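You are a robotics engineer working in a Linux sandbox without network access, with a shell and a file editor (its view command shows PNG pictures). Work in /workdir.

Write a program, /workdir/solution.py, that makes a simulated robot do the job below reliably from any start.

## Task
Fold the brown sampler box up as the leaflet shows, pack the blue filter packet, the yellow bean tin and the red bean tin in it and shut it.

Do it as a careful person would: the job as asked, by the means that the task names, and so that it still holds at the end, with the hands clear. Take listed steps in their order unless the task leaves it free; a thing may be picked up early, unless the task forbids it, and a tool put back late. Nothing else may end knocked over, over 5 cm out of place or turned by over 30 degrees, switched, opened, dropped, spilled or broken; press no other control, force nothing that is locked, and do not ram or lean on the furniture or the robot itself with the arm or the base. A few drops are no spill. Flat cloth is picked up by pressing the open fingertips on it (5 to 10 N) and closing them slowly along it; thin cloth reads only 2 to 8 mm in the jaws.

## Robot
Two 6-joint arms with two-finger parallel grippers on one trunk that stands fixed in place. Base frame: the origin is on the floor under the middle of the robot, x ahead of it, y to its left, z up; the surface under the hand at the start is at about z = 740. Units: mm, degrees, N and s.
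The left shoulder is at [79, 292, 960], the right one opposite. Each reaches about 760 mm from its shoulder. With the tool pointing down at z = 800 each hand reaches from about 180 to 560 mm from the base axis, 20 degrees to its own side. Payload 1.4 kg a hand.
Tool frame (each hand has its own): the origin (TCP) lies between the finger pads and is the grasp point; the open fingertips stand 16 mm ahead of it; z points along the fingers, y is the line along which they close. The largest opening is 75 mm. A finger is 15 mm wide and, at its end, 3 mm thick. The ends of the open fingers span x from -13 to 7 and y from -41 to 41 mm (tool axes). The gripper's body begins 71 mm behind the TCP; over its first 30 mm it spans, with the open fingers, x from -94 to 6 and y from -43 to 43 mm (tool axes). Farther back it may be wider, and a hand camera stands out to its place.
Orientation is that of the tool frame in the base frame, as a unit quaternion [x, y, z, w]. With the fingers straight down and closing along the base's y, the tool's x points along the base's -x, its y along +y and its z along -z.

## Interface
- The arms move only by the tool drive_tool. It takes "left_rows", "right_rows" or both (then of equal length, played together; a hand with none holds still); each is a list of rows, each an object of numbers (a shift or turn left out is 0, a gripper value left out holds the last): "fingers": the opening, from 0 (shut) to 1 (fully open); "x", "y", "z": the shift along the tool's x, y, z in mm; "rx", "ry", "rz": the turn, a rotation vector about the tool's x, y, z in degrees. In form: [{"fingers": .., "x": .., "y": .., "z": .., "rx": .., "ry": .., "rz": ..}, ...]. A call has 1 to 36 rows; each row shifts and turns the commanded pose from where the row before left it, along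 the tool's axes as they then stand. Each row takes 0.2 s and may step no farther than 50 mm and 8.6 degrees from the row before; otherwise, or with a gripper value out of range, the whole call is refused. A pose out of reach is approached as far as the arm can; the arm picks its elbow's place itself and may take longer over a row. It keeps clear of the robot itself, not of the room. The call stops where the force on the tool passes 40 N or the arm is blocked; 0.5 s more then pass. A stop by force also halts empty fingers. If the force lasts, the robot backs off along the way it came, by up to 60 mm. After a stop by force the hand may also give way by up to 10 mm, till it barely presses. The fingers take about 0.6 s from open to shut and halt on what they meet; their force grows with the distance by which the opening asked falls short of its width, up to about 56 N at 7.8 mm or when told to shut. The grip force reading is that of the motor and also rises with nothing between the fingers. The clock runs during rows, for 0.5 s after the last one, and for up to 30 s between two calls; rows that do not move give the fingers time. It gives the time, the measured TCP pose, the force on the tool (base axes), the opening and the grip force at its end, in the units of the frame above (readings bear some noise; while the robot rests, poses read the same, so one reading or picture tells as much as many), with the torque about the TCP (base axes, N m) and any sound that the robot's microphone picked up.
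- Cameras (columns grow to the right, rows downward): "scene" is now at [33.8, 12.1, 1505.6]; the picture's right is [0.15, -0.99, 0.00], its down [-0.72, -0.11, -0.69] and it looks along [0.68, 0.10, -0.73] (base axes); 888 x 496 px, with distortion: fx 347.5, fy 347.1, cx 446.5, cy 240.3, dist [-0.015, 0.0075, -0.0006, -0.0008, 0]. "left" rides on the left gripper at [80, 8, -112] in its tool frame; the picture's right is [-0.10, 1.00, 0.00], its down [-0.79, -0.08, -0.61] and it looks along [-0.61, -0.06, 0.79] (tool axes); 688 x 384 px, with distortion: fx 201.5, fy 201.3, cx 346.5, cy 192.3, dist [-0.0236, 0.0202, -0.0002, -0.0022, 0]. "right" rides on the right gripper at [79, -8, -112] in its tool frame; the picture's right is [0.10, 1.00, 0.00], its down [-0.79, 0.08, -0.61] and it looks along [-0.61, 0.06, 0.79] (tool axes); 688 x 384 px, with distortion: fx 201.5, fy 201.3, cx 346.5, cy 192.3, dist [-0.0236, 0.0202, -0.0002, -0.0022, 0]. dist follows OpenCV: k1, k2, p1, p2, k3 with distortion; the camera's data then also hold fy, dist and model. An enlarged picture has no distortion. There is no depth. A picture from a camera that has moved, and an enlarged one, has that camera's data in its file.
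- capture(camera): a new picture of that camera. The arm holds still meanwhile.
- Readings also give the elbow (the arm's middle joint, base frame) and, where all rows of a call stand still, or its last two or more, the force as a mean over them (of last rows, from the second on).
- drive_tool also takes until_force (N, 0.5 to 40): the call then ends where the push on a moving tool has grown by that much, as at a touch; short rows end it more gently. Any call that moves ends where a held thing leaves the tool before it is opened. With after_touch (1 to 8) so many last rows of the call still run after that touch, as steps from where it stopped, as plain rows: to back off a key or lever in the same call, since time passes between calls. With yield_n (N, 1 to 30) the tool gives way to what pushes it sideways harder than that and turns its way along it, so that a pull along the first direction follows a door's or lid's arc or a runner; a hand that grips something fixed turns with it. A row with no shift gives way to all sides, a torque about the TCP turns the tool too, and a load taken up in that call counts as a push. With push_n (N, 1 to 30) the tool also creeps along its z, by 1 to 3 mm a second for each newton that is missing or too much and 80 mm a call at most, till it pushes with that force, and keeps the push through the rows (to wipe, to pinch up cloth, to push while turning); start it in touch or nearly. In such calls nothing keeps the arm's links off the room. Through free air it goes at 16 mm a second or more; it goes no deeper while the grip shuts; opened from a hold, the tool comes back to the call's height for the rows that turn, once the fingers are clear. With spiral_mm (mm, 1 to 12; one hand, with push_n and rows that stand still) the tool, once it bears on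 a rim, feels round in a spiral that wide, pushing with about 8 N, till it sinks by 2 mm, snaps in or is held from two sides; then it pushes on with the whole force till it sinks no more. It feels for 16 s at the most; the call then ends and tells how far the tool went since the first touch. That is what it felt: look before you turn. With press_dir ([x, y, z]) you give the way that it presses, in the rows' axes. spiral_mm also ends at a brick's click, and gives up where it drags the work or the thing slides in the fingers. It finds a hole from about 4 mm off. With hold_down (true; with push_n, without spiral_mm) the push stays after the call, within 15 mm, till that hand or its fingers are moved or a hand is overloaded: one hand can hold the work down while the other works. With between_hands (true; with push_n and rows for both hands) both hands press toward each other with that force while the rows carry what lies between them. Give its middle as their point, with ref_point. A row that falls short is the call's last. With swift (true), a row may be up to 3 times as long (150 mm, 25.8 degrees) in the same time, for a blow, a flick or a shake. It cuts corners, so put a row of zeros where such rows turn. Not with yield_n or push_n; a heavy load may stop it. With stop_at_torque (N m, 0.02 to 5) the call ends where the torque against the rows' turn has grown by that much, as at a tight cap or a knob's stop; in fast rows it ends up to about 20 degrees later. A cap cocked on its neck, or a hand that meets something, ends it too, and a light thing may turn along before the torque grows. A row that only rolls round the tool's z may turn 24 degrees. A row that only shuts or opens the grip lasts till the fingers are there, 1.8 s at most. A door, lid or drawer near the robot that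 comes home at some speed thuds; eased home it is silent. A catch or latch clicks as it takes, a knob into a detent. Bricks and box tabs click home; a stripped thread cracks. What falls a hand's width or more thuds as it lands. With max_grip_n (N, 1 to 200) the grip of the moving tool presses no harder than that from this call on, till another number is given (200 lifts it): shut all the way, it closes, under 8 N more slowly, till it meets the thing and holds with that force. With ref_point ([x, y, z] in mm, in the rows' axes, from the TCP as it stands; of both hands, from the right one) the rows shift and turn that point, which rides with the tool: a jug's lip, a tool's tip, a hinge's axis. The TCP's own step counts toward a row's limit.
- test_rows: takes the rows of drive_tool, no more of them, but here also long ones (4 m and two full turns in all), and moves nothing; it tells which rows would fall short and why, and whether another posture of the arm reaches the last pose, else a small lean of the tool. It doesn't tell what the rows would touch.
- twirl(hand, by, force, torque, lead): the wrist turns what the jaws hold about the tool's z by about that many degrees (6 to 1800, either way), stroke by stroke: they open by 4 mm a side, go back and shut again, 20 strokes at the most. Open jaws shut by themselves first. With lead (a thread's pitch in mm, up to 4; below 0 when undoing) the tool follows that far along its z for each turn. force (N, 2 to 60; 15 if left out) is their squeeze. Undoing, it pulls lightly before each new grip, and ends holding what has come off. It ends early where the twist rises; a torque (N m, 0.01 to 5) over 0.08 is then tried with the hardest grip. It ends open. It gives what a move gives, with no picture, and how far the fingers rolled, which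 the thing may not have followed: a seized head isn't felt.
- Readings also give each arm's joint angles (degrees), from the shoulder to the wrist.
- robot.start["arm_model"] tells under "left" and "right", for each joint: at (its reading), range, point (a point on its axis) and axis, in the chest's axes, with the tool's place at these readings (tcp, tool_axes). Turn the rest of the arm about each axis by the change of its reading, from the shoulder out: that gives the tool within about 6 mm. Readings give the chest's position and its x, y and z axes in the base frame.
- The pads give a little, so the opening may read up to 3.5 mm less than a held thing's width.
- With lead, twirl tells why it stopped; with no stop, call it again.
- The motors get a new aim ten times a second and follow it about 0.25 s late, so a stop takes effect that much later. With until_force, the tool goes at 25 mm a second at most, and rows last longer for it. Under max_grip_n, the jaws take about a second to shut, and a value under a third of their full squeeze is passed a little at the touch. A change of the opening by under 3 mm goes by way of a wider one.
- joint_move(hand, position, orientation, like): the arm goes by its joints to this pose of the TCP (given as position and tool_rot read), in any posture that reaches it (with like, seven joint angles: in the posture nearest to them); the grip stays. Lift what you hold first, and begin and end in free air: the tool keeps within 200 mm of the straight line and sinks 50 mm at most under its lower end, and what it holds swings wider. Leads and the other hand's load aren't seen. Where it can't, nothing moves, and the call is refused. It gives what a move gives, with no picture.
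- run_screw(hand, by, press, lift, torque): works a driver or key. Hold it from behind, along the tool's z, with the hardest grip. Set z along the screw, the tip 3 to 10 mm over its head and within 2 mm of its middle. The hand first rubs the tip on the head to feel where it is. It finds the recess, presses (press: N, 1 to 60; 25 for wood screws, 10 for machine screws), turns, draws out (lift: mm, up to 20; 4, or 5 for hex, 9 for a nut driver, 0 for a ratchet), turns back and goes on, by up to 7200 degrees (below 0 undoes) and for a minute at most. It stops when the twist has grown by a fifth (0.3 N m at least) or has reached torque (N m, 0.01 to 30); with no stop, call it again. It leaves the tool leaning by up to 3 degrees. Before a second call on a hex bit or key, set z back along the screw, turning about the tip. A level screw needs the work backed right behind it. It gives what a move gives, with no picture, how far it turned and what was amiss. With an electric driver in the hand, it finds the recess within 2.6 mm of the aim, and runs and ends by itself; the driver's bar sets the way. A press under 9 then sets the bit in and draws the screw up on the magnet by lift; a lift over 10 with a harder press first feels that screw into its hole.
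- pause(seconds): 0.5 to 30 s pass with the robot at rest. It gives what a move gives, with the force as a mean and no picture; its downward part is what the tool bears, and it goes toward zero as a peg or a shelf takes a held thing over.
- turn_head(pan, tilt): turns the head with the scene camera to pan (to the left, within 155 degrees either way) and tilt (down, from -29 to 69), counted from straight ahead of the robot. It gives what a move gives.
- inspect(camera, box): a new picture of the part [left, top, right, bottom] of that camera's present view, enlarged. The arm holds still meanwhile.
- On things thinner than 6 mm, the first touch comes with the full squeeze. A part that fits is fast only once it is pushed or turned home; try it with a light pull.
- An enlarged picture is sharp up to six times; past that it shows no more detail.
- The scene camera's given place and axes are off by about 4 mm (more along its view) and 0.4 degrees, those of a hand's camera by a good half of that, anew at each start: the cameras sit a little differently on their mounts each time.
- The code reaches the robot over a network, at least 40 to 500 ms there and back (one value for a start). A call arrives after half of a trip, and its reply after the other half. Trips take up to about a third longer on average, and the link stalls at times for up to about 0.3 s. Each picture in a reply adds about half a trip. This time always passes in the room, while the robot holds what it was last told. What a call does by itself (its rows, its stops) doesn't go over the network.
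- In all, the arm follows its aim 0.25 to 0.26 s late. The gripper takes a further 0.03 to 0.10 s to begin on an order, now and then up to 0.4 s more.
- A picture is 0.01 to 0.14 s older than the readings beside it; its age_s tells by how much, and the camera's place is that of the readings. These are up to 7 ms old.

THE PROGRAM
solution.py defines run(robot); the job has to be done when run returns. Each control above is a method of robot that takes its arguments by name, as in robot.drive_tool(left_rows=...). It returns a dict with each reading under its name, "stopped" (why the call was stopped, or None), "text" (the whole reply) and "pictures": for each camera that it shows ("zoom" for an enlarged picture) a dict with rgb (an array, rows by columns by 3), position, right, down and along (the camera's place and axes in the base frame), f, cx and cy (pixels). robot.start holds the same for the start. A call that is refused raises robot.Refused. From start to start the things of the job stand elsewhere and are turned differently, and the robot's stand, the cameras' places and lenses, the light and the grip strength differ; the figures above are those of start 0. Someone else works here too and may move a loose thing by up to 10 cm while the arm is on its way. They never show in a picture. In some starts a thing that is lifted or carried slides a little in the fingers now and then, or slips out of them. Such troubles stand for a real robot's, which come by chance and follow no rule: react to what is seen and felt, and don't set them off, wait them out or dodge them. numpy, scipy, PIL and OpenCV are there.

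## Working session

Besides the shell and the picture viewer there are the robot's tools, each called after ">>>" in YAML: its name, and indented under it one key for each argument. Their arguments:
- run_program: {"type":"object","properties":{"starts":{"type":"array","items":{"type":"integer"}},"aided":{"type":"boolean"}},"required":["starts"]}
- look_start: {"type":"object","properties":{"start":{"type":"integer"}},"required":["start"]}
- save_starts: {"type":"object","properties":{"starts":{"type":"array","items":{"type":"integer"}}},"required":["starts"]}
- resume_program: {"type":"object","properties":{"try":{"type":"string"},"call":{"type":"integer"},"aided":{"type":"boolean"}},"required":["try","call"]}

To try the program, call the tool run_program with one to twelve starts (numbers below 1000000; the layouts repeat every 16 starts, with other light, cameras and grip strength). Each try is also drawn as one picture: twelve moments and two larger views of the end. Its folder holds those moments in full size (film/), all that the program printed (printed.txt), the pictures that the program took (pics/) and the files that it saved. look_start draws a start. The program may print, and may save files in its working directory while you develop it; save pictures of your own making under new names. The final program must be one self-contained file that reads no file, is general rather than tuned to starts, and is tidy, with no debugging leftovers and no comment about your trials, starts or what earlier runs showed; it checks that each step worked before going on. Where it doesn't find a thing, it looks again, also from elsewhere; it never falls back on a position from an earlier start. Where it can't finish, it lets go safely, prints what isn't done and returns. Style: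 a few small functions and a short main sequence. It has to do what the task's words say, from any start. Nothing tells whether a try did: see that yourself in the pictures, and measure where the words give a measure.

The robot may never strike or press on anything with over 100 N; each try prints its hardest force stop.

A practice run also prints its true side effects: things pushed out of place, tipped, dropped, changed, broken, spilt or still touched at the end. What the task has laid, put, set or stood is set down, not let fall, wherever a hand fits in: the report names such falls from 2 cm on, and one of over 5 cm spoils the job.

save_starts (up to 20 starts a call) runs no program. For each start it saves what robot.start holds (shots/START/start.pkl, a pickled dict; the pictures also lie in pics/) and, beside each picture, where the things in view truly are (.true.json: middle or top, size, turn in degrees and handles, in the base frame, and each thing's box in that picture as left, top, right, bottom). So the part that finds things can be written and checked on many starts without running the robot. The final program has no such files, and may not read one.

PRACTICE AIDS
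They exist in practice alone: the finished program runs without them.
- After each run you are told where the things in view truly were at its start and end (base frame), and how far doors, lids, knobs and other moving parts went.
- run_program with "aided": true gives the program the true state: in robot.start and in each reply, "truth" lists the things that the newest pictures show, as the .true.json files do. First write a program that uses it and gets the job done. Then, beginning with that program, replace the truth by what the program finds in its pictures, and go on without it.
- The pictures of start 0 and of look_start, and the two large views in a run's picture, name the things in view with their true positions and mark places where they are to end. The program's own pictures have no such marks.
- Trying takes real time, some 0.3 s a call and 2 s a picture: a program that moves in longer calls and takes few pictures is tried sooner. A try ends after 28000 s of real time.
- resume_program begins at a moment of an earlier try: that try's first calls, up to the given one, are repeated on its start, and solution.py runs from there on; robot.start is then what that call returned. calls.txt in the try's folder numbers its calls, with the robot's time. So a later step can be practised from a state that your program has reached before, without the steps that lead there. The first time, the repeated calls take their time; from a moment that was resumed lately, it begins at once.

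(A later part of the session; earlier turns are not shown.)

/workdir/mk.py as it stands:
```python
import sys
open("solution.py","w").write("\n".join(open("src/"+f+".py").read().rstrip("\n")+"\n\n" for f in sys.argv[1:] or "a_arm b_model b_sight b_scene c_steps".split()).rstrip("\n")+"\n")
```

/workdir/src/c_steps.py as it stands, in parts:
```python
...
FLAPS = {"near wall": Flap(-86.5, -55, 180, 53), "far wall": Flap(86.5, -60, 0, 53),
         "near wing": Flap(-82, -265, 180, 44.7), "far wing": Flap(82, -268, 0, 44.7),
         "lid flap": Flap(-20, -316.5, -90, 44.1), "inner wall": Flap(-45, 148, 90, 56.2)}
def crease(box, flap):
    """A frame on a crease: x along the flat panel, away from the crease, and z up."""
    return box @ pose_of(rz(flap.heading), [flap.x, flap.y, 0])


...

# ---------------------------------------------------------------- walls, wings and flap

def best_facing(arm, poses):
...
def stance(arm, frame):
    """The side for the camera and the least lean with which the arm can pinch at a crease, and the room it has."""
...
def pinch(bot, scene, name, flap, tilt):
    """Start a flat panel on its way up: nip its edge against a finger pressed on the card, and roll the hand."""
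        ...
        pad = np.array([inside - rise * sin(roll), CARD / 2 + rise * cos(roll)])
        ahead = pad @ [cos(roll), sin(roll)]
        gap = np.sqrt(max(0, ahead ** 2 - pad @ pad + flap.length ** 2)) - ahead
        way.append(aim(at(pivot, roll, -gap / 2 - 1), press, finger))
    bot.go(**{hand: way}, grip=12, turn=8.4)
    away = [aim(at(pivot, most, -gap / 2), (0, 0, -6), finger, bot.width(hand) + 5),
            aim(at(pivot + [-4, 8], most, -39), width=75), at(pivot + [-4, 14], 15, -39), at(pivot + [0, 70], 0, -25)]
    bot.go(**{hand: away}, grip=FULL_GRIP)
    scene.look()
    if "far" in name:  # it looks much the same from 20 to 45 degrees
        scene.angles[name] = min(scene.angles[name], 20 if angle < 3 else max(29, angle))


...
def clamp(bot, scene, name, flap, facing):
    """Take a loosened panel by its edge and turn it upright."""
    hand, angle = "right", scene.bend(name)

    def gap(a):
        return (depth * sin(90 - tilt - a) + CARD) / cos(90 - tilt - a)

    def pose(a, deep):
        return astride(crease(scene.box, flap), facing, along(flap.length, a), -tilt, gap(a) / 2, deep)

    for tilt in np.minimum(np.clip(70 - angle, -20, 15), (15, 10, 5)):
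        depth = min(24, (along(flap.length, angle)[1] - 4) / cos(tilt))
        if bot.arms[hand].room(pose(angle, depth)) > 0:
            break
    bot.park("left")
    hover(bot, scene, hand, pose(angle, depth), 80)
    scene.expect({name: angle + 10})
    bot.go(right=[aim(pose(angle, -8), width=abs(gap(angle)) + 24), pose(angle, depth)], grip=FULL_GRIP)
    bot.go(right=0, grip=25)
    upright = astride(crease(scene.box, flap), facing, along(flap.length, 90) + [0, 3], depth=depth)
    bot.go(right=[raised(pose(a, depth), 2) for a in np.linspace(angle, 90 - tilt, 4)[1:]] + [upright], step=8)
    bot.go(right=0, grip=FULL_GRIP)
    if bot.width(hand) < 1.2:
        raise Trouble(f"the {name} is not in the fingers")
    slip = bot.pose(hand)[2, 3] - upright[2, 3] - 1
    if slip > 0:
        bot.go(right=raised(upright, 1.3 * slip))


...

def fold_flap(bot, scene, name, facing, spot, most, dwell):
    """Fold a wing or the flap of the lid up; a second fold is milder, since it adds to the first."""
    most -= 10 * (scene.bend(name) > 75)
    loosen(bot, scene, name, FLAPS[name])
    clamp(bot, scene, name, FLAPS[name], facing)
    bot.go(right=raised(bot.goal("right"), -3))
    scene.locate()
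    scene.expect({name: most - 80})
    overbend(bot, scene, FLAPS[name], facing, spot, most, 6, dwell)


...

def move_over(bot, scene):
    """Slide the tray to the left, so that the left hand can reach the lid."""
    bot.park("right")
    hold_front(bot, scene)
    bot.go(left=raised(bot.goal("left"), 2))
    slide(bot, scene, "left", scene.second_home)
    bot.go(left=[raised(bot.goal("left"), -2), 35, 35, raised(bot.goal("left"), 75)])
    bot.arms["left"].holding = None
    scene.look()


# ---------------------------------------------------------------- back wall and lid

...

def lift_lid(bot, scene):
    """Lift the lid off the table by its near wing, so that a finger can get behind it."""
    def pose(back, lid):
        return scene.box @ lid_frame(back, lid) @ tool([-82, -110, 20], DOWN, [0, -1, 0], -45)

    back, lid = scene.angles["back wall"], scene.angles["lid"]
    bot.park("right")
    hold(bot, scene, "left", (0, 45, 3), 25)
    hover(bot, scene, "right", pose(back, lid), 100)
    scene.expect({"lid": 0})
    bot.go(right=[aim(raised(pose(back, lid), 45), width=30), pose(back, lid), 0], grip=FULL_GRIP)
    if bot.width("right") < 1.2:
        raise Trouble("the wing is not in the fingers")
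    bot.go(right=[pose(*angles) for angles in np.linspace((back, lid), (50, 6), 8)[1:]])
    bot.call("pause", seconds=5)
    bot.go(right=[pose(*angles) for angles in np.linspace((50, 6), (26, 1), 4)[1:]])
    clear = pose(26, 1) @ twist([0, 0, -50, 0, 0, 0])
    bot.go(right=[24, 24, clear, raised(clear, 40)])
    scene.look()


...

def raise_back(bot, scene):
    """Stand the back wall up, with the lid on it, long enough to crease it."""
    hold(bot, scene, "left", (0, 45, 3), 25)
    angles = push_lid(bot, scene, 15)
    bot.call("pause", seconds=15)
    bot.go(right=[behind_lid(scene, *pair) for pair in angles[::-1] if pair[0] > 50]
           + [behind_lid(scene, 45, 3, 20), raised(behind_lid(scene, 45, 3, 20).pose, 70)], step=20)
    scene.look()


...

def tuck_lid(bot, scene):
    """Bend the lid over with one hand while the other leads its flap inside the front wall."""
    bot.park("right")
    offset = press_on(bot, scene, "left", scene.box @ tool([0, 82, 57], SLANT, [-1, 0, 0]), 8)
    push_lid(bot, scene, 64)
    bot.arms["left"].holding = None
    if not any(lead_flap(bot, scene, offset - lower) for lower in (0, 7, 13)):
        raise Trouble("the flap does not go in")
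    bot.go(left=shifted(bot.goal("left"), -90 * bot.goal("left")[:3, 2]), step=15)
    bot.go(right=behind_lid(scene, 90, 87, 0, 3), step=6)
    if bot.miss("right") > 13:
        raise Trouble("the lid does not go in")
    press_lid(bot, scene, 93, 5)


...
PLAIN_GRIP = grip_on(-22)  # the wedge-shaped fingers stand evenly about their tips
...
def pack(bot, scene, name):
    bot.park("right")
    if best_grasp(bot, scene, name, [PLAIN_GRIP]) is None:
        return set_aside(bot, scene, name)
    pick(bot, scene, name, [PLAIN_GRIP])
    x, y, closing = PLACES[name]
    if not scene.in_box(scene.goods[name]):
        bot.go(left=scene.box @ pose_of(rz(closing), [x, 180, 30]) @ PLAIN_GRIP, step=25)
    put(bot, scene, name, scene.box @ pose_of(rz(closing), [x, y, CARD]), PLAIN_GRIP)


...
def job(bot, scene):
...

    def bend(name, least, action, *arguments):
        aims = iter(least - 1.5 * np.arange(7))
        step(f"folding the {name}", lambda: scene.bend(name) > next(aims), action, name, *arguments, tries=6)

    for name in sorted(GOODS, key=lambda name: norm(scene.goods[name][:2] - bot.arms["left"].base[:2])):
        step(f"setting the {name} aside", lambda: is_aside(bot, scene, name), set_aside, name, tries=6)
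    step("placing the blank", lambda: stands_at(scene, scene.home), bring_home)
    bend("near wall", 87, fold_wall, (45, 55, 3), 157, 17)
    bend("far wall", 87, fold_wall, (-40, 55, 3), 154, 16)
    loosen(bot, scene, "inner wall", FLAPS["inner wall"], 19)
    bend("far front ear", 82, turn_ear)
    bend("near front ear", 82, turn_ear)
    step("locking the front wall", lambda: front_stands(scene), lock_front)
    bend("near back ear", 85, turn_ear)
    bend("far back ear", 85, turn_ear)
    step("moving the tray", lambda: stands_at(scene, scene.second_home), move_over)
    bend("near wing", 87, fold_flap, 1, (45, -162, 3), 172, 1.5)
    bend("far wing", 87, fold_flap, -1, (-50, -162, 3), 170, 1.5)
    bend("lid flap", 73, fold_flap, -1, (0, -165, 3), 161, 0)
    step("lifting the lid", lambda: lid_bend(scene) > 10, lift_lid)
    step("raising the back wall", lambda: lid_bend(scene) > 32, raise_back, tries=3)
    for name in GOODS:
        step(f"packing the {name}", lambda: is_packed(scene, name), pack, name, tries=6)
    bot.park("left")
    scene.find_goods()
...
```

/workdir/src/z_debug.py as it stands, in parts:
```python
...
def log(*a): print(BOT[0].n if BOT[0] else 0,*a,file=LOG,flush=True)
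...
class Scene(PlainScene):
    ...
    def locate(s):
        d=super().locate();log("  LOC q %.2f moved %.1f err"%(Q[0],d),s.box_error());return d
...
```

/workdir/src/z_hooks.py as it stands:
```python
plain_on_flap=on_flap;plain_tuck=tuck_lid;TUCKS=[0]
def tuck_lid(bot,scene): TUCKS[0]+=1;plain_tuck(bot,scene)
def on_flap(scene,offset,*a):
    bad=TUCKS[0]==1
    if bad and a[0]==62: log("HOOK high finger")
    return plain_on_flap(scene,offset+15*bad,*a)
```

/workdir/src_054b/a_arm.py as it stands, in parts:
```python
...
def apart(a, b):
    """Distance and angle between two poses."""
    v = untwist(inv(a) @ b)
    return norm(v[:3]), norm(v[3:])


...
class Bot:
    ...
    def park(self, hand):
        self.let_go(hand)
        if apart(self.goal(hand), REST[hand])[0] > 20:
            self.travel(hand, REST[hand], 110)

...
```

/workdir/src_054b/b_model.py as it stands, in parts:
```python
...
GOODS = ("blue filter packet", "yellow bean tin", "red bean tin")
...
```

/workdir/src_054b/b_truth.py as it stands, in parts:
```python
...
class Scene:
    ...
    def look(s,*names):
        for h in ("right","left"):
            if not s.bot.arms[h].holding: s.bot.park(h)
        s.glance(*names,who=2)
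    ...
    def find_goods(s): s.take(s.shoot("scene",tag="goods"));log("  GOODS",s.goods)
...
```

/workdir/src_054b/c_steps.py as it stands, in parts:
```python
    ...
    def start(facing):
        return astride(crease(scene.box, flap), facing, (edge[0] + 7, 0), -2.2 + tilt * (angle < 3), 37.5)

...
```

```bash
cd /workdir; python3 - <<'E'
p='src/c_steps.py';s=open(p).read()
def rep(a,b):
    global s
    assert s.count(a)==1,(a,s.count(a));s=s.replace(a,b)
a=s.index('def move_over(');b=s.index('# ---------------------------------------------------------------- back wall and lid')
move=s[a:b];s=s[:a]+s[b:]
move=move.replace('"""Slide the tray to the left, so that the left hand can reach the lid."""','"""Slide the tray to its second place, where the left hand can reach the lid."""')
rep('''# ---------------------------------------------------------------- walls, wings and flap
''',move+'''def has_strayed(bot, scene):
    """Whether the tray has left its second place by much, or so that its far wing is hard to pinch."""
    far, angle = apart(scene.box, scene.second_home)
    _, _, room = stance(bot.arms["right"], crease(scene.box, FLAPS["far wing"]))
    return far > 45 or angle > 12 or (room < 5 and scene.bend("far wing") < 25)


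def in_place(action):
    """The action, after sliding the tray back if it has strayed."""
    def act(bot, scene, *arguments):
        if has_strayed(bot, scene):
            move_over(bot, scene)
        action(bot, scene, *arguments)

    return act


# ---------------------------------------------------------------- walls, wings and flap
''')
for f in ('fold_flap','lift_lid','raise_back','tuck_lid','pack'):
    rep('def %s(bot'%f,'@in_place\ndef %s(bot'%f)
rep('fold_wall, (45, 55, 3), 157, 17)','fold_wall, (60, 55, 3), 157, 17)')
rep('fold_flap, 1, (45, -162, 3), 172, 1.5)','fold_flap, 1, (64, -160, 3), 172, 1.5)')
rep('''[x, 180, 30]) @ PLAIN_GRIP, step=25)
''','''[x, 180, 30]) @ PLAIN_GRIP, step=25)
        scene.locate()
''')
rep('''    bot.park("left")
    scene.find_goods()
    for name in GOODS:''','''    scene.look()
    scene.find_goods()
    for name in GOODS:''')
open(p,'w').write(s)
open('src/z_hooks.py','w').write('''
plain_lead=lead_flap;LEADS=[0]
def lead_flap(bot,scene,offset):
    LEADS[0]+=1
    if LEADS[0]==1: log("HOOK high finger");offset+=17
    return plain_lead(bot,scene,offset)
plain_strayed=has_strayed;ASKED=[0]
def has_strayed(bot,scene):
    ASKED[0]+=1
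    if (ASKED[0]+int(bot.robot.start["left_position"][0]))%4==0: log("HOOK strayed");return True
    return plain_strayed(bot,scene)
''')
E
python3 mk.py a_arm b_model b_sight b_scene c_steps z_debug; timeout 550 python3 mock.py 0 8 9 12 2>&1 | tail -22; python3 mk.py a_arm b_model b_sight b_scene c_steps z_debug z_hooks; timeout 200 python3 mock.py 3 2>&1 | tail -5;  grep -c HOOK tmp/mock/log.txt
```

```text
START 0
  t 965 calls 511
   ('folding the far front ear', 'turn_ear') wrists 189 joint 17 (J4) tipped 5 minx 332
   ('folding the far wing', 'clamp') wrists 734 joint 3 (J4) tipped 1 minx 478
START 8
  t 963 calls 511
   ('folding the far front ear', 'turn_ear') wrists 189 joint 17 (J4) tipped 5 minx 332
   ('folding the far wing', 'clamp') wrists 734 joint 3 (J4) tipped 1 minx 478
START 9
  t 960 calls 511
   ('folding the far wing', 'clamp') wrists 723 joint 3 (J4) tipped 0 minx 434
START 12
  t 964 calls 511
   ('folding the far wall', 'clamp') wrists 736 joint 2 (J4) tipped 3 minx 456
   ('folding the far wing', 'clamp') wrists 731 joint 2 (J4) tipped 0 minx 468
START 3
  t 990 calls 527
3
```

>>> run_program:
  starts: [109,110,111,112,116,120,124]
  aided: true

```text
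start 109: the program ran to its end; ended at 1041 s after 635 calls; force stops 0; side effects: none; picture: runs/058_start109/film.png
truly, at the start (base frame, mm): brown sampler box middle [422.0, -241.0, 741.0], turned 164.0 degrees; blue filter packet middle [451.0, 220.0, 749.0], turned 8.0 degrees; brown sampler box inside top [422.0, -243.0, 743.0], turned 164.0 degrees; yellow bean tin middle [463.0, 128.0, 750.0], turned -31.0 degrees; red bean tin middle [625.0, 106.0, 750.0], turned 63.0 degrees; brown sampler box right side middle [313.0, -210.0, 741.0], turned to 0.0 degrees (shut 90.0, open 0.0); brown sampler box right front ear middle [346.0, -97.0, 741.0], turned to -0.0 degrees (shut 90.0, open 0.0); brown sampler box right back ear middle [281.0, -323.0, 741.0], turned to 0.0 degrees (shut 90.0, open 0.0); brown sampler box front wall middle [455.0, -128.0, 741.0], turned to -0.0 degrees (shut 90.0, open 0.0); brown sampler box back wall middle [389.0, -355.0, 741.0], turned to -0.0 degrees (shut 90.0, open 0.0); brown sampler box wall top middle [463.0, -99.0, 741.0], turned to -0.0 degrees (shut 90.0, open 0.0); brown sampler box inner wall middle [471.0, -71.0, 741.0], turned to -0.0 degrees (shut 90.0, open 0.0); brown sampler box left side middle [531.0, -273.0, 741.0], turned to 0.0 degrees (shut 90.0, open 0.0); brown sampler box left front ear middle [563.0, -160.0, 741.0], turned to -0.0 degrees (shut 90.0, open 0.0); brown sampler box left back ear middle [498.0, -386.0, 741.0], turned to 0.0 degrees (shut 90.0, open 0.0); brown sampler box right lid wing middle [258.0, -438.0, 741.0], turned to 0.0 degrees (shut 90.0, open 0.0)
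truly, at the end (base frame, mm): brown sampler box middle [387.0, 25.0, 741.0], turned -180.0 degrees; blue filter packet middle [351.0, 56.0, 752.0], turned 90.0 degrees; brown sampler box wall top middle [386.0, 114.0, 795.0], turned to 79.8 degrees (shut 90.0, open 0.0)
truly, parts that move: brown sampler box right side turns from 90 (shut) to 0 (open) degrees: 0 at the start, 0 to 157.1 on the way, 89.7 at the end; brown sampler box right front ear turns from 90 (shut) to 0 (open) degrees: -0 at the start, -66.3 to 148.6 on the way, 89.6 at the end; brown sampler box right back ear turns from 90 (shut) to 0 (open) degrees: 0 at the start, -66.3 to 143.8 on the way, 84.7 at the end; brown sampler box front wall turns from 90 (shut) to 0 (open) degrees: -0 at the start, -0.3 to 91 on the way, 89.6 at the end; brown sampler box back wall turns from 90 (shut) to 0 (open) degrees: -0 at the start, -2.1 to 39.3 on the way, 38.6 at the end; brown sampler box wall top turns from 90 (shut) to 0 (open) degrees: -0 at the start, -0 to 97.7 on the way, 79.8 at the end; brown sampler box inner wall turns from 90 (shut) to 0 (open) degrees: -0 at the start, -0.2 to 114.2 on the way, 99.3 at the end; brown sampler box left side turns from 90 (shut) to 0 (open) degrees: 0 at the start, 0 to 157.2 on the way, 91.2 at the end

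start 110: the program ran to its end; ended at 1307 s after 757 calls; force stops 0; side effects: none; picture: runs/058_start110/film.png
truly, at the start (base frame, mm): brown sampler box middle [427.0, -142.0, 741.0], turned -171.0 degrees; blue filter packet middle [635.0, 81.0, 749.0], turned 16.0 degrees; brown sampler box inside top [428.0, -144.0, 743.0], turned -171.0 degrees; yellow bean tin middle [466.0, 166.0, 750.0], turned -119.0 degrees; red bean tin middle [603.0, 188.0, 750.0], turned -15.0 degrees; brown sampler box inner wall middle [399.0, 34.0, 741.0], turned to -0.0 degrees (shut 90.0, open 0.0); brown sampler box right side middle [316.0, -160.0, 741.0], turned to 0.0 degrees (shut 90.0, open 0.0); brown sampler box wall top middle [404.0, 4.0, 741.0], turned to -0.0 degrees (shut 90.0, open 0.0); brown sampler box right front ear middle [297.0, -44.0, 741.0], turned to -0.0 degrees (shut 90.0, open 0.0); brown sampler box front wall middle [409.0, -25.0, 741.0], turned to -0.0 degrees (shut 90.0, open 0.0); brown sampler box right back ear middle [334.0, -276.0, 741.0], turned to 0.0 degrees (shut 90.0, open 0.0); brown sampler box back wall middle [446.0, -259.0, 741.0], turned to -0.0 degrees (shut 90.0, open 0.0); brown sampler box left front ear middle [520.0, -8.0, 741.0], turned to -0.0 degrees (shut 90.0, open 0.0); brown sampler box left side middle [539.0, -124.0, 741.0], turned to 0.0 degrees (shut 90.0, open 0.0); brown sampler box right lid wing middle [363.0, -390.0, 741.0], turned to 0.0 degrees (shut 90.0, open 0.0); brown sampler box left back ear middle [557.0, -240.0, 741.0], turned to 0.0 degrees (shut 90.0, open 0.0)
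truly, at the end (base frame, mm): brown sampler box middle [394.0, 18.0, 741.0], turned -180.0 degrees
truly, parts that move: brown sampler box inner wall turns from 90 (shut) to 0 (open) degrees: -0 at the start, -0.1 to 111.7 on the way, 85.3 at the end; brown sampler box right side turns from 90 (shut) to 0 (open) degrees: 0 at the start, 0 to 154.5 on the way, 89.7 at the end; brown sampler box wall top turns from 90 (shut) to 0 (open) degrees: -0 at the start, -0 to 98.3 on the way, 93.9 at the end; brown sampler box right front ear turns from 90 (shut) to 0 (open) degrees: -0 at the start, -57.7 to 146.8 on the way, 89.6 at the end; brown sampler box front wall turns from 90 (shut) to 0 (open) degrees: -0 at the start, -0.3 to 90.5 on the way, 89.5 at the end; brown sampler box right back ear turns from 90 (shut) to 0 (open) degrees: 0 at the start, -57.6 to 141.7 on the way, 84.9 at the end; brown sampler box back wall turns from 90 (shut) to 0 (open) degrees: -0 at the start, -1.9 to 39.7 on the way, 37.4 at the end; brown sampler box left front ear turns from 90 (shut) to 0 (open) degrees: -0 at the start, -29.2 to 145 on the way, 89.6 at the end

start 111: the program ran to its end; ended at 1243 s after 736 calls; force stops 0; side effects: none; picture: runs/058_start111/film.png
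truly, at the start (base frame, mm): brown sampler box middle [455.0, -279.0, 741.0], turned 162.0 degrees; blue filter packet middle [589.0, 167.0, 749.0], turned -114.0 degrees; brown sampler box inside top [455.0, -280.0, 743.0], turned 162.0 degrees; yellow bean tin middle [455.0, 151.0, 750.0], turned -142.0 degrees; red bean tin middle [444.0, 31.0, 750.0], turned 98.0 degrees; brown sampler box right side middle [348.0, -244.0, 741.0], turned to -0.0 degrees (shut 90.0, open 0.0); brown sampler box right front ear middle [384.0, -132.0, 741.0], turned to -0.0 degrees (shut 90.0, open 0.0); brown sampler box front wall middle [492.0, -166.0, 741.0], turned to -0.0 degrees (shut 90.0, open 0.0); brown sampler box right back ear middle [312.0, -356.0, 741.0], turned to 0.0 degrees (shut 90.0, open 0.0); brown sampler box wall top middle [501.0, -137.0, 741.0], turned to -0.0 degrees (shut 90.0, open 0.0); brown sampler box inner wall middle [510.0, -109.0, 741.0], turned to -0.0 degrees (shut 90.0, open 0.0); brown sampler box back wall middle [419.0, -391.0, 741.0], turned to -0.0 degrees (shut 90.0, open 0.0); brown sampler box left side middle [563.0, -313.0, 741.0], turned to -0.0 degrees (shut 90.0, open 0.0); brown sampler box left front ear middle [599.0, -201.0, 741.0], turned to -0.0 degrees (shut 90.0, open 0.0); brown sampler box right lid wing middle [286.0, -471.0, 741.0], turned to 0.0 degrees (shut 90.0, open 0.0); brown sampler box left back ear middle [527.0, -425.0, 741.0], turned to 0.0 degrees (shut 90.0, open 0.0)
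truly, at the end (base frame, mm): brown sampler box middle [426.0, 18.0, 741.0], turned -180.0 degrees
truly, parts that move: brown sampler box right side turns from 90 (shut) to 0 (open) degrees: -0 at the start, -0 to 154.7 on the way, 89.6 at the end; brown sampler box right front ear turns from 90 (shut) to 0 (open) degrees: -0 at the start, -58.4 to 147.3 on the way, 89.6 at the end; brown sampler box front wall turns from 90 (shut) to 0 (open) degrees: -0 at the start, -0.3 to 91.2 on the way, 89.5 at the end; brown sampler box right back ear turns from 90 (shut) to 0 (open) degrees: 0 at the start, -58.4 to 141.3 on the way, 84.4 at the end; brown sampler box wall top turns from 90 (shut) to 0 (open) degrees: -0 at the start, -0 to 98.2 on the way, 92.6 at the end; brown sampler box inner wall turns from 90 (shut) to 0 (open) degrees: -0 at the start, -0.4 to 108.5 on the way, 86.6 at the end; brown sampler box back wall turns from 90 (shut) to 0 (open) degrees: -0 at the start, -2.1 to 39.4 on the way, 37 at the end; brown sampler box left side turns from 90 (shut) to 0 (open) degrees: -0 at the start, -0 to 146.9 on the way, 89.6 at the end

start 112: the program ran to its end; ended at 1254 s after 679 calls; force stops 1, the hardest at 40 N; side effects: none; picture: runs/058_start112/film.png
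truly, at the start (base frame, mm): brown sampler box middle [498.0, -94.0, 741.0], turned 160.0 degrees; blue filter packet middle [612.0, 196.0, 749.0], turned -138.0 degrees; brown sampler box inside top [497.0, -96.0, 743.0], turned 160.0 degrees; yellow bean tin middle [403.0, 151.0, 750.0], turned 87.0 degrees; red bean tin middle [701.0, 77.0, 750.0], turned -99.0 degrees; brown sampler box right side middle [391.0, -56.0, 741.0], turned to 0.0 degrees (shut 90.0, open 0.0); brown sampler box right back ear middle [352.0, -167.0, 741.0], turned to 0.0 degrees (shut 90.0, open 0.0); brown sampler box right front ear middle [431.0, 55.0, 741.0], turned to -0.0 degrees (shut 90.0, open 0.0); brown sampler box back wall middle [458.0, -205.0, 741.0], turned to -0.0 degrees (shut 90.0, open 0.0); brown sampler box right lid wing middle [322.0, -281.0, 741.0], turned to 0.0 degrees (shut 90.0, open 0.0); brown sampler box lid middle [420.0, -312.0, 741.0], turned to 0.0 degrees (shut 90.0, open 0.0); brown sampler box front wall middle [538.0, 17.0, 741.0], turned to -0.0 degrees (shut 90.0, open 0.0); brown sampler box inner wall middle [558.0, 73.0, 741.0], turned to -0.0 degrees (shut 90.0, open 0.0); brown sampler box wall top middle [548.0, 46.0, 741.0], turned to -0.0 degrees (shut 90.0, open 0.0); brown sampler box left back ear middle [565.0, -243.0, 741.0], turned to 0.0 degrees (shut 90.0, open 0.0); brown sampler box left side middle [605.0, -132.0, 741.0], turned to 0.0 degrees (shut 90.0, open 0.0)
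truly, at the end (base frame, mm): brown sampler box middle [423.0, 23.0, 741.0], turned 179.0 degrees; blue filter packet middle [391.0, 54.0, 752.0], turned -91.0 degrees
truly, parts that move: brown sampler box right side turns from 90 (shut) to 0 (open) degrees: 0 at the start, 0 to 154.5 on the way, 91.4 at the end; brown sampler box right back ear turns from 90 (shut) to 0 (open) degrees: 0 at the start, -57.8 to 142.4 on the way, 86.3 at the end; brown sampler box right front ear turns from 90 (shut) to 0 (open) degrees: -0 at the start, -57.8 to 149.3 on the way, 89.6 at the end; brown sampler box back wall turns from 90 (shut) to 0 (open) degrees: -0 at the start, -2.1 to 90.5 on the way, 87.8 at the end; brown sampler box right lid wing turns from 90 (shut) to 0 (open) degrees: 0 at the start, 0 to 165.6 on the way, 92 at the end; brown sampler box lid turns from 90 (shut) to 0 (open) degrees: 0 at the start, -1.4 to 94.4 on the way, 94.4 at the end; brown sampler box front wall turns from 90 (shut) to 0 (open) degrees: -0 at the start, -0.6 to 91.2 on the way, 89.5 at the end; brown sampler box inner wall turns from 90 (shut) to 0 (open) degrees: -0 at the start, -0 to 112.8 on the way, 86.7 at the end

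start 116: the program ran to its end; ended at 1558 s after 795 calls; force stops 1, the hardest at 45 N; side effects: none; picture: runs/058_start116/film.png
truly, at the start (base frame, mm): brown sampler box middle [453.0, -129.0, 741.0], turned -171.0 degrees; blue filter packet middle [604.0, 277.0, 749.0], turned 0.0 degrees; brown sampler box inside top [453.0, -131.0, 743.0], turned -171.0 degrees; yellow bean tin middle [498.0, 206.0, 750.0], turned 37.0 degrees; red bean tin middle [607.0, 127.0, 750.0], turned -106.0 degrees; brown sampler box right front ear middle [322.0, -31.0, 741.0], turned to -0.0 degrees (shut 90.0, open 0.0); brown sampler box right side middle [341.0, -147.0, 741.0], turned to 0.0 degrees (shut 90.0, open 0.0); brown sampler box front wall middle [434.0, -12.0, 741.0], turned to -0.0 degrees (shut 90.0, open 0.0); brown sampler box wall top middle [429.0, 17.0, 741.0], turned to -0.0 degrees (shut 90.0, open 0.0); brown sampler box inner wall middle [424.0, 46.0, 741.0], turned to -0.0 degrees (shut 90.0, open 0.0); brown sampler box right back ear middle [360.0, -263.0, 741.0], turned to 0.0 degrees (shut 90.0, open 0.0); brown sampler box back wall middle [472.0, -246.0, 741.0], turned to -0.0 degrees (shut 90.0, open 0.0); brown sampler box left front ear middle [545.0, 5.0, 741.0], turned to -0.0 degrees (shut 90.0, open 0.0); brown sampler box left side middle [564.0, -111.0, 741.0], turned to 0.0 degrees (shut 90.0, open 0.0); brown sampler box left back ear middle [583.0, -227.0, 741.0], turned to 0.0 degrees (shut 90.0, open 0.0); brown sampler box right lid wing middle [389.0, -377.0, 741.0], turned to 0.0 degrees (shut 90.0, open 0.0)
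truly, at the end (base frame, mm): brown sampler box middle [420.0, 25.0, 741.0], turned 179.0 degrees; blue filter packet middle [384.0, 52.0, 752.0], turned -91.0 degrees
truly, parts that move: brown sampler box right front ear turns from 90 (shut) to 0 (open) degrees: -0 at the start, -72.6 to 146.8 on the way, 89.6 at the end; brown sampler box right side turns from 90 (shut) to 0 (open) degrees: 0 at the start, 0 to 159.1 on the way, 91 at the end; brown sampler box front wall turns from 90 (shut) to 0 (open) degrees: -0 at the start, -0.2 to 90.8 on the way, 89.5 at the end; brown sampler box wall top turns from 90 (shut) to 0 (open) degrees: -0 at the start, -0 to 98.8 on the way, 90.9 at the end; brown sampler box inner wall turns from 90 (shut) to 0 (open) degrees: -0 at the start, -0.8 to 110.9 on the way, 88.4 at the end; brown sampler box right back ear turns from 90 (shut) to 0 (open) degrees: 0 at the start, -72.5 to 143 on the way, 87.3 at the end; brown sampler box back wall turns from 90 (shut) to 0 (open) degrees: -0 at the start, -0.5 to 72.7 on the way, 47.8 at the end; brown sampler box left front ear turns from 90 (shut) to 0 (open) degrees: -0 at the start, -67.7 to 149.5 on the way, 89.6 at the end

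start 120: the program ran to its end; ended at 1171 s after 657 calls; force stops 2, the hardest at 46 N; side effects: none; picture: runs/058_start120/film.png
truly, at the start (base frame, mm): brown sampler box middle [452.0, -92.0, 741.0], turned 142.0 degrees; blue filter packet middle [680.0, 117.0, 749.0], turned 70.0 degrees; brown sampler box inside top [451.0, -94.0, 743.0], turned 142.0 degrees; yellow bean tin middle [563.0, 219.0, 750.0], turned -133.0 degrees; red bean tin middle [432.0, 173.0, 750.0], turned 125.0 degrees; brown sampler box right back ear middle [291.0, -117.0, 741.0], turned to 0.0 degrees (shut 90.0, open 0.0); brown sampler box right lid wing middle [227.0, -216.0, 741.0], turned to 0.0 degrees (shut 90.0, open 0.0); brown sampler box right side middle [362.0, -23.0, 741.0], turned to 0.0 degrees (shut 90.0, open 0.0); brown sampler box right front ear middle [434.0, 70.0, 741.0], turned to -0.0 degrees (shut 90.0, open 0.0); brown sampler box back wall middle [380.0, -186.0, 741.0], turned to -0.0 degrees (shut 90.0, open 0.0); brown sampler box lid middle [311.0, -276.0, 741.0], turned to -0.0 degrees (shut 90.0, open 0.0); brown sampler box front wall middle [524.0, 1.0, 741.0], turned to -0.0 degrees (shut 90.0, open 0.0); brown sampler box wall top middle [542.0, 25.0, 741.0], turned to -0.0 degrees (shut 90.0, open 0.0); brown sampler box lid flap middle [245.0, -361.0, 741.0], turned to -0.0 degrees (shut 90.0, open 0.0); brown sampler box inner wall middle [560.0, 48.0, 741.0], turned to -0.0 degrees (shut 90.0, open 0.0); brown sampler box left back ear middle [470.0, -255.0, 741.0], turned to 0.0 degrees (shut 90.0, open 0.0)
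truly, at the end (base frame, mm): brown sampler box middle [428.0, 24.0, 741.0], turned 180.0 degrees; blue filter packet middle [393.0, 54.0, 752.0], turned 88.0 degrees
truly, parts that move: brown sampler box right back ear turns from 90 (shut) to 0 (open) degrees: 0 at the start, -72.4 to 145.2 on the way, 85.7 at the end; brown sampler box right lid wing turns from 90 (shut) to 0 (open) degrees: 0 at the start, 0 to 166.4 on the way, 89.8 at the end; brown sampler box right side turns from 90 (shut) to 0 (open) degrees: 0 at the start, 0 to 159.1 on the way, 89.6 at the end; brown sampler box right front ear turns from 90 (shut) to 0 (open) degrees: -0 at the start, -72.5 to 139.5 on the way, 89.6 at the end; brown sampler box back wall turns from 90 (shut) to 0 (open) degrees: -0 at the start, -2.1 to 90.5 on the way, 87.7 at the end; brown sampler box lid turns from 90 (shut) to 0 (open) degrees: -0 at the start, -1.6 to 93.3 on the way, 93.2 at the end; brown sampler box front wall turns from 90 (shut) to 0 (open) degrees: -0 at the start, -0.3 to 90.6 on the way, 89.5 at the end; brown sampler box wall top turns from 90 (shut) to 0 (open) degrees: -0 at the start, -0 to 93.7 on the way, 92.3 at the end

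start 124: the program ran to its end; ended at 1332 s after 728 calls; force stops 0; side effects: none; picture: runs/058_start124/film.png
truly, at the start (base frame, mm): brown sampler box middle [425.0, -200.0, 741.0], turned -176.0 degrees; blue filter packet middle [542.0, 58.0, 749.0], turned -2.0 degrees; brown sampler box inside top [426.0, -201.0, 743.0], turned -176.0 degrees; yellow bean tin middle [374.0, 129.0, 750.0], turned 44.0 degrees; red bean tin middle [466.0, 146.0, 750.0], turned 13.0 degrees; brown sampler box right side middle [313.0, -207.0, 741.0], turned to -0.0 degrees (shut 90.0, open 0.0); brown sampler box right front ear middle [305.0, -90.0, 741.0], turned to -0.0 degrees (shut 90.0, open 0.0); brown sampler box front wall middle [418.0, -82.0, 741.0], turned to -0.0 degrees (shut 90.0, open 0.0); brown sampler box right back ear middle [320.0, -324.0, 741.0], turned to 0.0 degrees (shut 90.0, open 0.0); brown sampler box wall top middle [416.0, -52.0, 741.0], turned to -0.0 degrees (shut 90.0, open 0.0); brown sampler box back wall middle [433.0, -318.0, 741.0], turned to -0.0 degrees (shut 90.0, open 0.0); brown sampler box inner wall middle [414.0, -22.0, 741.0], turned to -0.0 degrees (shut 90.0, open 0.0); brown sampler box left side middle [538.0, -192.0, 741.0], turned to 0.0 degrees (shut 90.0, open 0.0); brown sampler box left front ear middle [531.0, -75.0, 741.0], turned to -0.0 degrees (shut 90.0, open 0.0); brown sampler box left back ear middle [546.0, -310.0, 741.0], turned to 0.0 degrees (shut 90.0, open 0.0); brown sampler box right lid wing middle [338.0, -441.0, 741.0], turned to 0.0 degrees (shut 90.0, open 0.0)
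truly, at the end (base frame, mm): brown sampler box middle [422.0, 27.0, 741.0], turned -179.0 degrees; blue filter packet middle [386.0, 61.0, 752.0], turned -91.0 degrees
truly, parts that move: brown sampler box right side turns from 90 (shut) to 0 (open) degrees: -0 at the start, -0 to 158.3 on the way, 89.7 at the end; brown sampler box right front ear turns from 90 (shut) to 0 (open) degrees: -0 at the start, -70 to 145.2 on the way, 89.6 at the end; brown sampler box front wall turns from 90 (shut) to 0 (open) degrees: -0 at the start, -0.3 to 90.6 on the way, 89.5 at the end; brown sampler box right back ear turns from 90 (shut) to 0 (open) degrees: 0 at the start, -70 to 144.4 on the way, 84.7 at the end; brown sampler box wall top turns from 90 (shut) to 0 (open) degrees: -0 at the start, -0 to 96.6 on the way, 93.2 at the end; brown sampler box back wall turns from 90 (shut) to 0 (open) degrees: -0 at the start, -0.8 to 39.3 on the way, 38.7 at the end; brown sampler box inner wall turns from 90 (shut) to 0 (open) degrees: -0 at the start, -0.1 to 111.1 on the way, 86 at the end; brown sampler box left side turns from 90 (shut) to 0 (open) degrees: 0 at the start, 0 to 154.4 on the way, 90.2 at the end
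```

```bash
cd /workdir; python3 summ.py 058 2>&1 | cut -c1-520; grep -h "TROUBLE" runs/058*/log.txt | cut -d' ' -f2- | cut -c1-70 | sort | uniq -c; grep -c "meet the other" runs/058*/log.txt | tr '\n' ' '; for f in runs/058*/log.txt; do echo $f; grep -A2 "lead_flap:8 l" $f | grep PEEK | tr -s ' ' | cut -d' ' -f3- | sed 's/ nwi.*//' | tr '\n' '|'; echo; done
```

```text
start109 h385 sett-b sett-y sett-r plac ^nw14 ^nw26 nw=47 nw=93 ^fw14 ^fw27 fw=95 ^I7 ^I13 ^I20 ffe=88 nfe=5 nfe=88 F90/80/100 nbe=83 nbe=84 fbe=95 movi ^nwi10 ^nwi28 nwi=90 ^fwi20 ^fwi31 fwi=92 ^flap8 ^flap28 flap=79 lift:B15/L-3/f79 rais:B40/L0/f79 pack-b pack-y pack-r shut:B89/L91/f79
start110 h385 sett-y sett-r sett-b plac ^nw1 ^nw14 ^nw26 nw=48 nw=91 ^fw13 ^fw27 fw=88 ^I3 ^I11 ^I12 ^I14 ^I16 ^I18 ^I19 ^I25 ffe=86 nfe=4 nfe=88 F90/79/99 nbe=85 fbe=95 movi ^nwi0 ^nwi4 ^nwi22 ^nwi34 nwi=90 ^fwi7 ^fwi30 fwi=92 ^flap14 ^flap28 flap=78 lift:B16/L-2/f78 rais:B40/L0/f78 pack-b pack-y pack-r shut:B89/L92/f78
start111 h413 sett-y sett-r sett-b plac ^nw5 ^nw19 ^nw29 nw=47 nw=91 ^fw13 ^fw25 fw=88 ^I6 ^I10 ^I12 ^I15 ^I17 ^I20 ffe=86 nfe=4 nfe=88 F89/78/100 nbe=80 nbe=84 fbe=93 movi ^nwi0 ^nwi3 ^nwi19 ^nwi28 nwi=91 ^fwi3 ^fwi20 ^fwi35 fwi=92 ^flap14 ^flap32 flap=79 lift:B15/L-3/f79 rais:B41/L-2/f79 pack-b pack-y pack-r shut:B90/L91/f79
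start112 h410 sett-y sett-b sett-r plac ^nw13 ^nw25 nw=47 nw=91 ^fw13 ^fw25 fw=95 ^I7 ^I15 ^I20 ffe=88 nfe=4 nfe=91 F90/85/100 nbe=86 fbe=93 movi ^nwi3 ^nwi19 ^nwi33 nwi=92 ^fwi19 ^fwi33 fwi=94 ^flap18 ^flap34 flap=78 lift:B14/L2/f78 rais:B41/L0/f78 pack-b pack-y pack-r shut:B53/L30/f78!(lid does not go in) shut:B90/L92/f78
start116 h416 sett-y sett-b sett-r plac ^nw6 ^nw17 ^nw25 nw=47 nw=94 ^fw16 ^fw32 fw=94 ^I1 ^I6 ^I11 ^I16 ^I20 ffe=88 nfe=5 nfe=88 F90/79/100 nbe=5 nbe=82 fbe=93 movi ^nwi9 ^nwi23 nwi=89 ^fwi9 ^fwi30 fwi=93 ^flap21 ^flap34 flap=81 lift:B16/L-4/f81 rais:B40/L-1/f81 pack-b pack-y pack-r shut:B45/L45/f81!(flap does not go in) shut:B49/L47/f81!(lid does not follow) shut:B48/L46/f81!((right hand): force on too) shut:B89/L90/f81
start120 h416 sett-r sett-y sett-b plac ^nw11 ^nw20 ^nw31 nw=48 nw=95 ^fw13 ^fw25 fw=95 ^I7 ^I13 ^I19 ^I30!((left hand): force on tool) ffe=86 nfe=5 nfe=82 F89/81/99 nbe=5 nbe=86 fbe=95 movi ^nwi6 ^nwi24 nwi=88 ^fwi13 ^fwi30 fwi=94 flap=0!((left hand): force on tool) ^flap19 ^flap35 flap=80 lift:B15/L-1/f80 rais:B42/L-2/f80 pack-b pack-y pack-r shut:B91/L90/f80
start124 h410 sett-y sett-r!(red bean tin is not in fin) sett-r sett-b plac ^nw11 ^nw25 nw=47 nw=94 ^fw16 ^fw31 fw=92 ^I7 ^I11 ^I17 ^I23 ffe=89 nfe=5 nfe=87 F90/82/100 nbe=84 fbe=95 movi ^nwi0 ^nwi0 ^nwi12 ^nwi28 nwi=89 ^fwi12 ^fwi27 fwi=92 ^flap5 ^flap5 ^flap7 ^flap7 ^flap27 flap=79 lift:B15/L0/f79 rais:B40/L0/f79 pack-b pack-y pack-r shut:B88/L92/f79
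      1 TROUBLE stopped in row 4 (left hand): the force on the tool passed its
      1 TROUBLE stopped in row 4 (right hand): the force on the tool passed it
      1 TROUBLE stopped in row 6 (left hand): the force on the tool passed its
      1 TROUBLE the flap does not go in
      1 TROUBLE the lid does not follow
      1 TROUBLE the lid does not go in
      1 TROUBLE the red bean tin is not in the fingers
runs/058_start109/log.txt:0 runs/058_start110/log.txt:0 runs/058_start111/log.txt:0 runs/058_start112/log.txt:0 runs/058_start116/log.txt:0 runs/058_start120/log.txt:0 runs/058_start124/log.txt:0 runs/058_start109/log.txt
L=76 flap=79|L=80 flap=76|L=77 flap=91|L=84 flap=95|
runs/058_start110/log.txt
L=74 flap=79|L=79 flap=78|L=77 flap=86|L=79 flap=90|L=77 flap=90|L=84 flap=93|
runs/058_start111/log.txt
L=76 flap=79|L=80 flap=76|L=77 flap=89|L=79 flap=91|L=78 flap=90|L=85 flap=98|
runs/058_start112/log.txt
B=86 L=74 flap=91|B=86 L=79 flap=90|B=86 L=75 flap=102|B=87 L=83 flap=102|
runs/058_start116/log.txt
L=75 flap=83|L=79 flap=80|L=76 flap=91|L=79 flap=88|L=79 flap=84|L=79 flap=86|B=70 L=57 flap=104|B=73 L=56 flap=105|L=76 flap=103|L=84 flap=103|
runs/058_start120/log.txt
B=86 L=75 flap=98|B=87 L=83 flap=98|
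runs/058_start124/log.txt
L=75 flap=80|L=79 flap=80|L=77 flap=91|L=79 flap=91|L=77 flap=91|L=84 flap=94|
```

```bash
cd /workdir; for f in runs/056*/log.txt; do grep -q "HOOK high" $f || { echo -n "${f:9:7} "; grep -A2 "tuck_lid:9 l" $f | grep PEEK | tr -s ' ' | cut -d' ' -f3- | sed 's/ nwi.*//' | tr '\n' '|'; echo; }; done; sed -n '/STEP shutting the lid 0/,$p' runs/058_start116/log.txt | grep -v "press_on:6" | sed 's/SEE.*| q/SEE q/' | cut -c1-125 | head -48
```

```text
start62 L=72 flap=117|L=84 flap=116|
start63 L=75 flap=106|L=84 flap=108|
start64 L=72 flap=115|L=82 flap=114|
start65 L=72 flap=116|L=84 flap=114|
start67 L=74 flap=113|L=85 flap=113|
start68 L=72 flap=114|L=83 flap=115|
start69 L=73 flap=109|L=83 flap=111|
start70 L=72 flap=112|L=83 flap=112|
start75 L=72 flap=113|L=83 flap=114|
649 STEP shutting the lid 0 t 1310 real 2226 cpu 86
651    .press_on:5 l tip [-0.2 80.9 65.2] e [-0.2 -1.1  2.2] 0.4 F [-1  0  2] w 0.0 g 39.3
658    .press_on:7 l tip [ 1.3 81.7 48. ] e [ 1.3 -0.3  0.2] 0.2 F [4 0 6] w 0.0 g 39.5
660   LOC q 0.49 moved 0.2 err [ 1.6 -0.7 -0.9]
661    .push_lid:7 r tip [   0.9 -296.8  114.8] e [ 0.9 -0.9  1.7] 0.3 F [0 0 0] w 0.0 g 40.9
662    .push_lid:8 r tip [ -1.9  34.1 118.6] e [-1.9 -0.7 -0.9] 2.8 F [-7 -5  0] w 0.0 g 41.3
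662 HOOK high finger
663    .lead_flap:4 l tip [  0.1 101.6 121.7] e [ 0.7 -0.   0.2] 0.6 F [ 0  0 -2] w 0.0 g 39.6
663    .lead_flap:4 r tip [ -0.4  34.8 120.6] e [-0.4 -0.   1.1] 3.2 F [ 1 -1  2] w 0.0 g 41.6
664     PEEK L=61 flap=81 nwi=90 fwi=93
665    .lead_flap:8 l tip [-1.  67.8 96.4] e [-1.  -0.9  2.3] 0.7 F [-5  1  2] w 0.0 g 39.6
665    .lead_flap:8 r tip [-3.7 38.9 93.8] e [-3.7 -4.7 -4.7] 0.6 F [-1 -1  0] w 0.0 g 41.1
666     PEEK L=75 flap=83 nwi=90 fwi=93
667    .lead_flap:8 l tip [ 1.1 67.  90. ] e [ 1.1 -3.7 21.1] 3.8 F [ 0 11 13] w 0.0 g 39.1
667    .lead_flap:8 r tip [-1.8 42.9 91.5] e [-1.8 -5.9 15.3] 2.1 F [-4 -9 15] w 0.0 g 41.1
668     PEEK L=79 flap=80 nwi=90 fwi=93
669    .lead_flap:4 l tip [ -1. 100.  97.] e [-0.4 -1.6 -0.5] 0.6 F [ 1  1 -2] w 0.0 g 39.5
669    .lead_flap:4 r tip [ -0.5  35.4 116.6] e [-0.5  0.6 -2.9] 2.9 F [-1 -1  0] w 0.0 g 41.4
670     PEEK L=71 flap=78 nwi=90 fwi=93
671    .lead_flap:8 l tip [-0.1 67.  73.6] e [-0.1 -1.6  3.5] 0.6 F [-1  1  2] w 0.0 g 39.0
671    .lead_flap:8 r tip [-3.1 41.2 92.9] e [-3.1 -2.3 -5.6] 1.0 F [ 5  4 -1] w 0.0 g 41.7
672     PEEK L=76 flap=91 nwi=90 fwi=93
673    .lead_flap:8 l tip [ 1.4 67.  66.8] e [ 1.4 -3.7 21.9] 4.3 F [ 0 11 14] w 0.0 g 39.2
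673    .lead_flap:8 r tip [-1.6 42.9 94.9] e [-1.6 -5.9 18.6] 2.3 F [ -2 -10  19] w 0.0 g 41.6
674     PEEK L=79 flap=88 nwi=90 fwi=93
675    .lead_flap:4 l tip [ -1.9 101.1  90.8] e [-1.3 -0.5 -0.7] 0.3 F [ 0  0 -2] w 0.0 g 39.5
675    .lead_flap:4 r tip [ -1.6  35.2 117.4] e [-1.6  0.4 -2.1] 2.8 F [ 1  1 -2] w 0.0 g 41.3
676     PEEK L=70 flap=82 nwi=90 fwi=93
677    .lead_flap:8 l tip [ 0.1 67.3 67.6] e [ 0.1 -1.3  3.5] 0.7 F [0 1 0] w 0.0 g 39.9
677    .lead_flap:8 r tip [ 0.  43.8 97.6] e [ 0.   0.2 -0.9] 2.4 F [7 4 1] w 0.0 g 41.9
678     PEEK L=79 flap=84 nwi=90 fwi=93
679    .lead_flap:8 l tip [ 2.3 66.6 65.5] e [ 2.3 -4.1 26.6] 5.5 F [ 1 14 17] w 0.0 g 39.6
679    .lead_flap:8 r tip [-1.3 43.3 95.5] e [-1.3 -5.5 19.3] 2.4 F [-2 -9 19] w 0.0 g 41.5
680     PEEK L=79 flap=86 nwi=90 fwi=93
680 TROUBLE the flap does not go in
681    .withdraw:8 r tip [ -2.   40.5 143.2] e [-2.  -0.1 -1.9] 4.7 F [-5 -4 -1] w 0.0 g 41.2
683    .withdraw:8 l tip [-0.1 92.5 98.1] e [-0.1 -1.2 -0. ] 0.8 F [ 0  0 -2] w 0.0 g 39.3
684    .travel:3 l tip [ -0.4  92.7 109.9] e [-0.4 -1.  -0.1] 0.7 F [ 0 -1 -2] w 0.0 g 39.4
687   SEE q 0.60 true L 44 | [421.6  11.3] -1 moved [-0.8 -0.2  0.1] err [ 1.8  0.1 -0.8]
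687 STEP shutting the lid 1 t 1367 real 2334 cpu 88
687 HOOK strayed
689   LOC q 0.63 moved 0.1 err [ 1.8  0.  -0.8]
690    .hold_front:8 l tip [34.9 88.3 21.1] e [-0.1  0.3  1.1] 0.3 F [-3  1  1] w 8.7 g 54.1
691    .hold_front:11 l tip [35.5 86.7 23.3] e [ 0.5 -1.3  3.3] 0.3 F [-1  1 25] w 8.7 g 53.8
692    .move_over:4 l tip [35.1 88.  22. ] e [ 0.1  0.  -0. ] 0.2 F [-1  0  1] w 8.7 g 54.1
693    .slide:3 l tip [ 35.6 109.6  22.7] e [ 0.8 -3.   0.7] 0.7 F [ 5 -3  0] w 8.7 g 54.2
694    .move_over:6 l tip [34.4 86.6 95.2] e [-0.6 -1.4 -1.8] 0.2 F [ 1  0 -2] w 34.8 g 0.0
695    .travel:3 l tip [ 35.   87.2 108.1] e [-0.  -0.8 -1.9] 0.2 F [ 2 -2 -1] w 34.8 g 0.1
```

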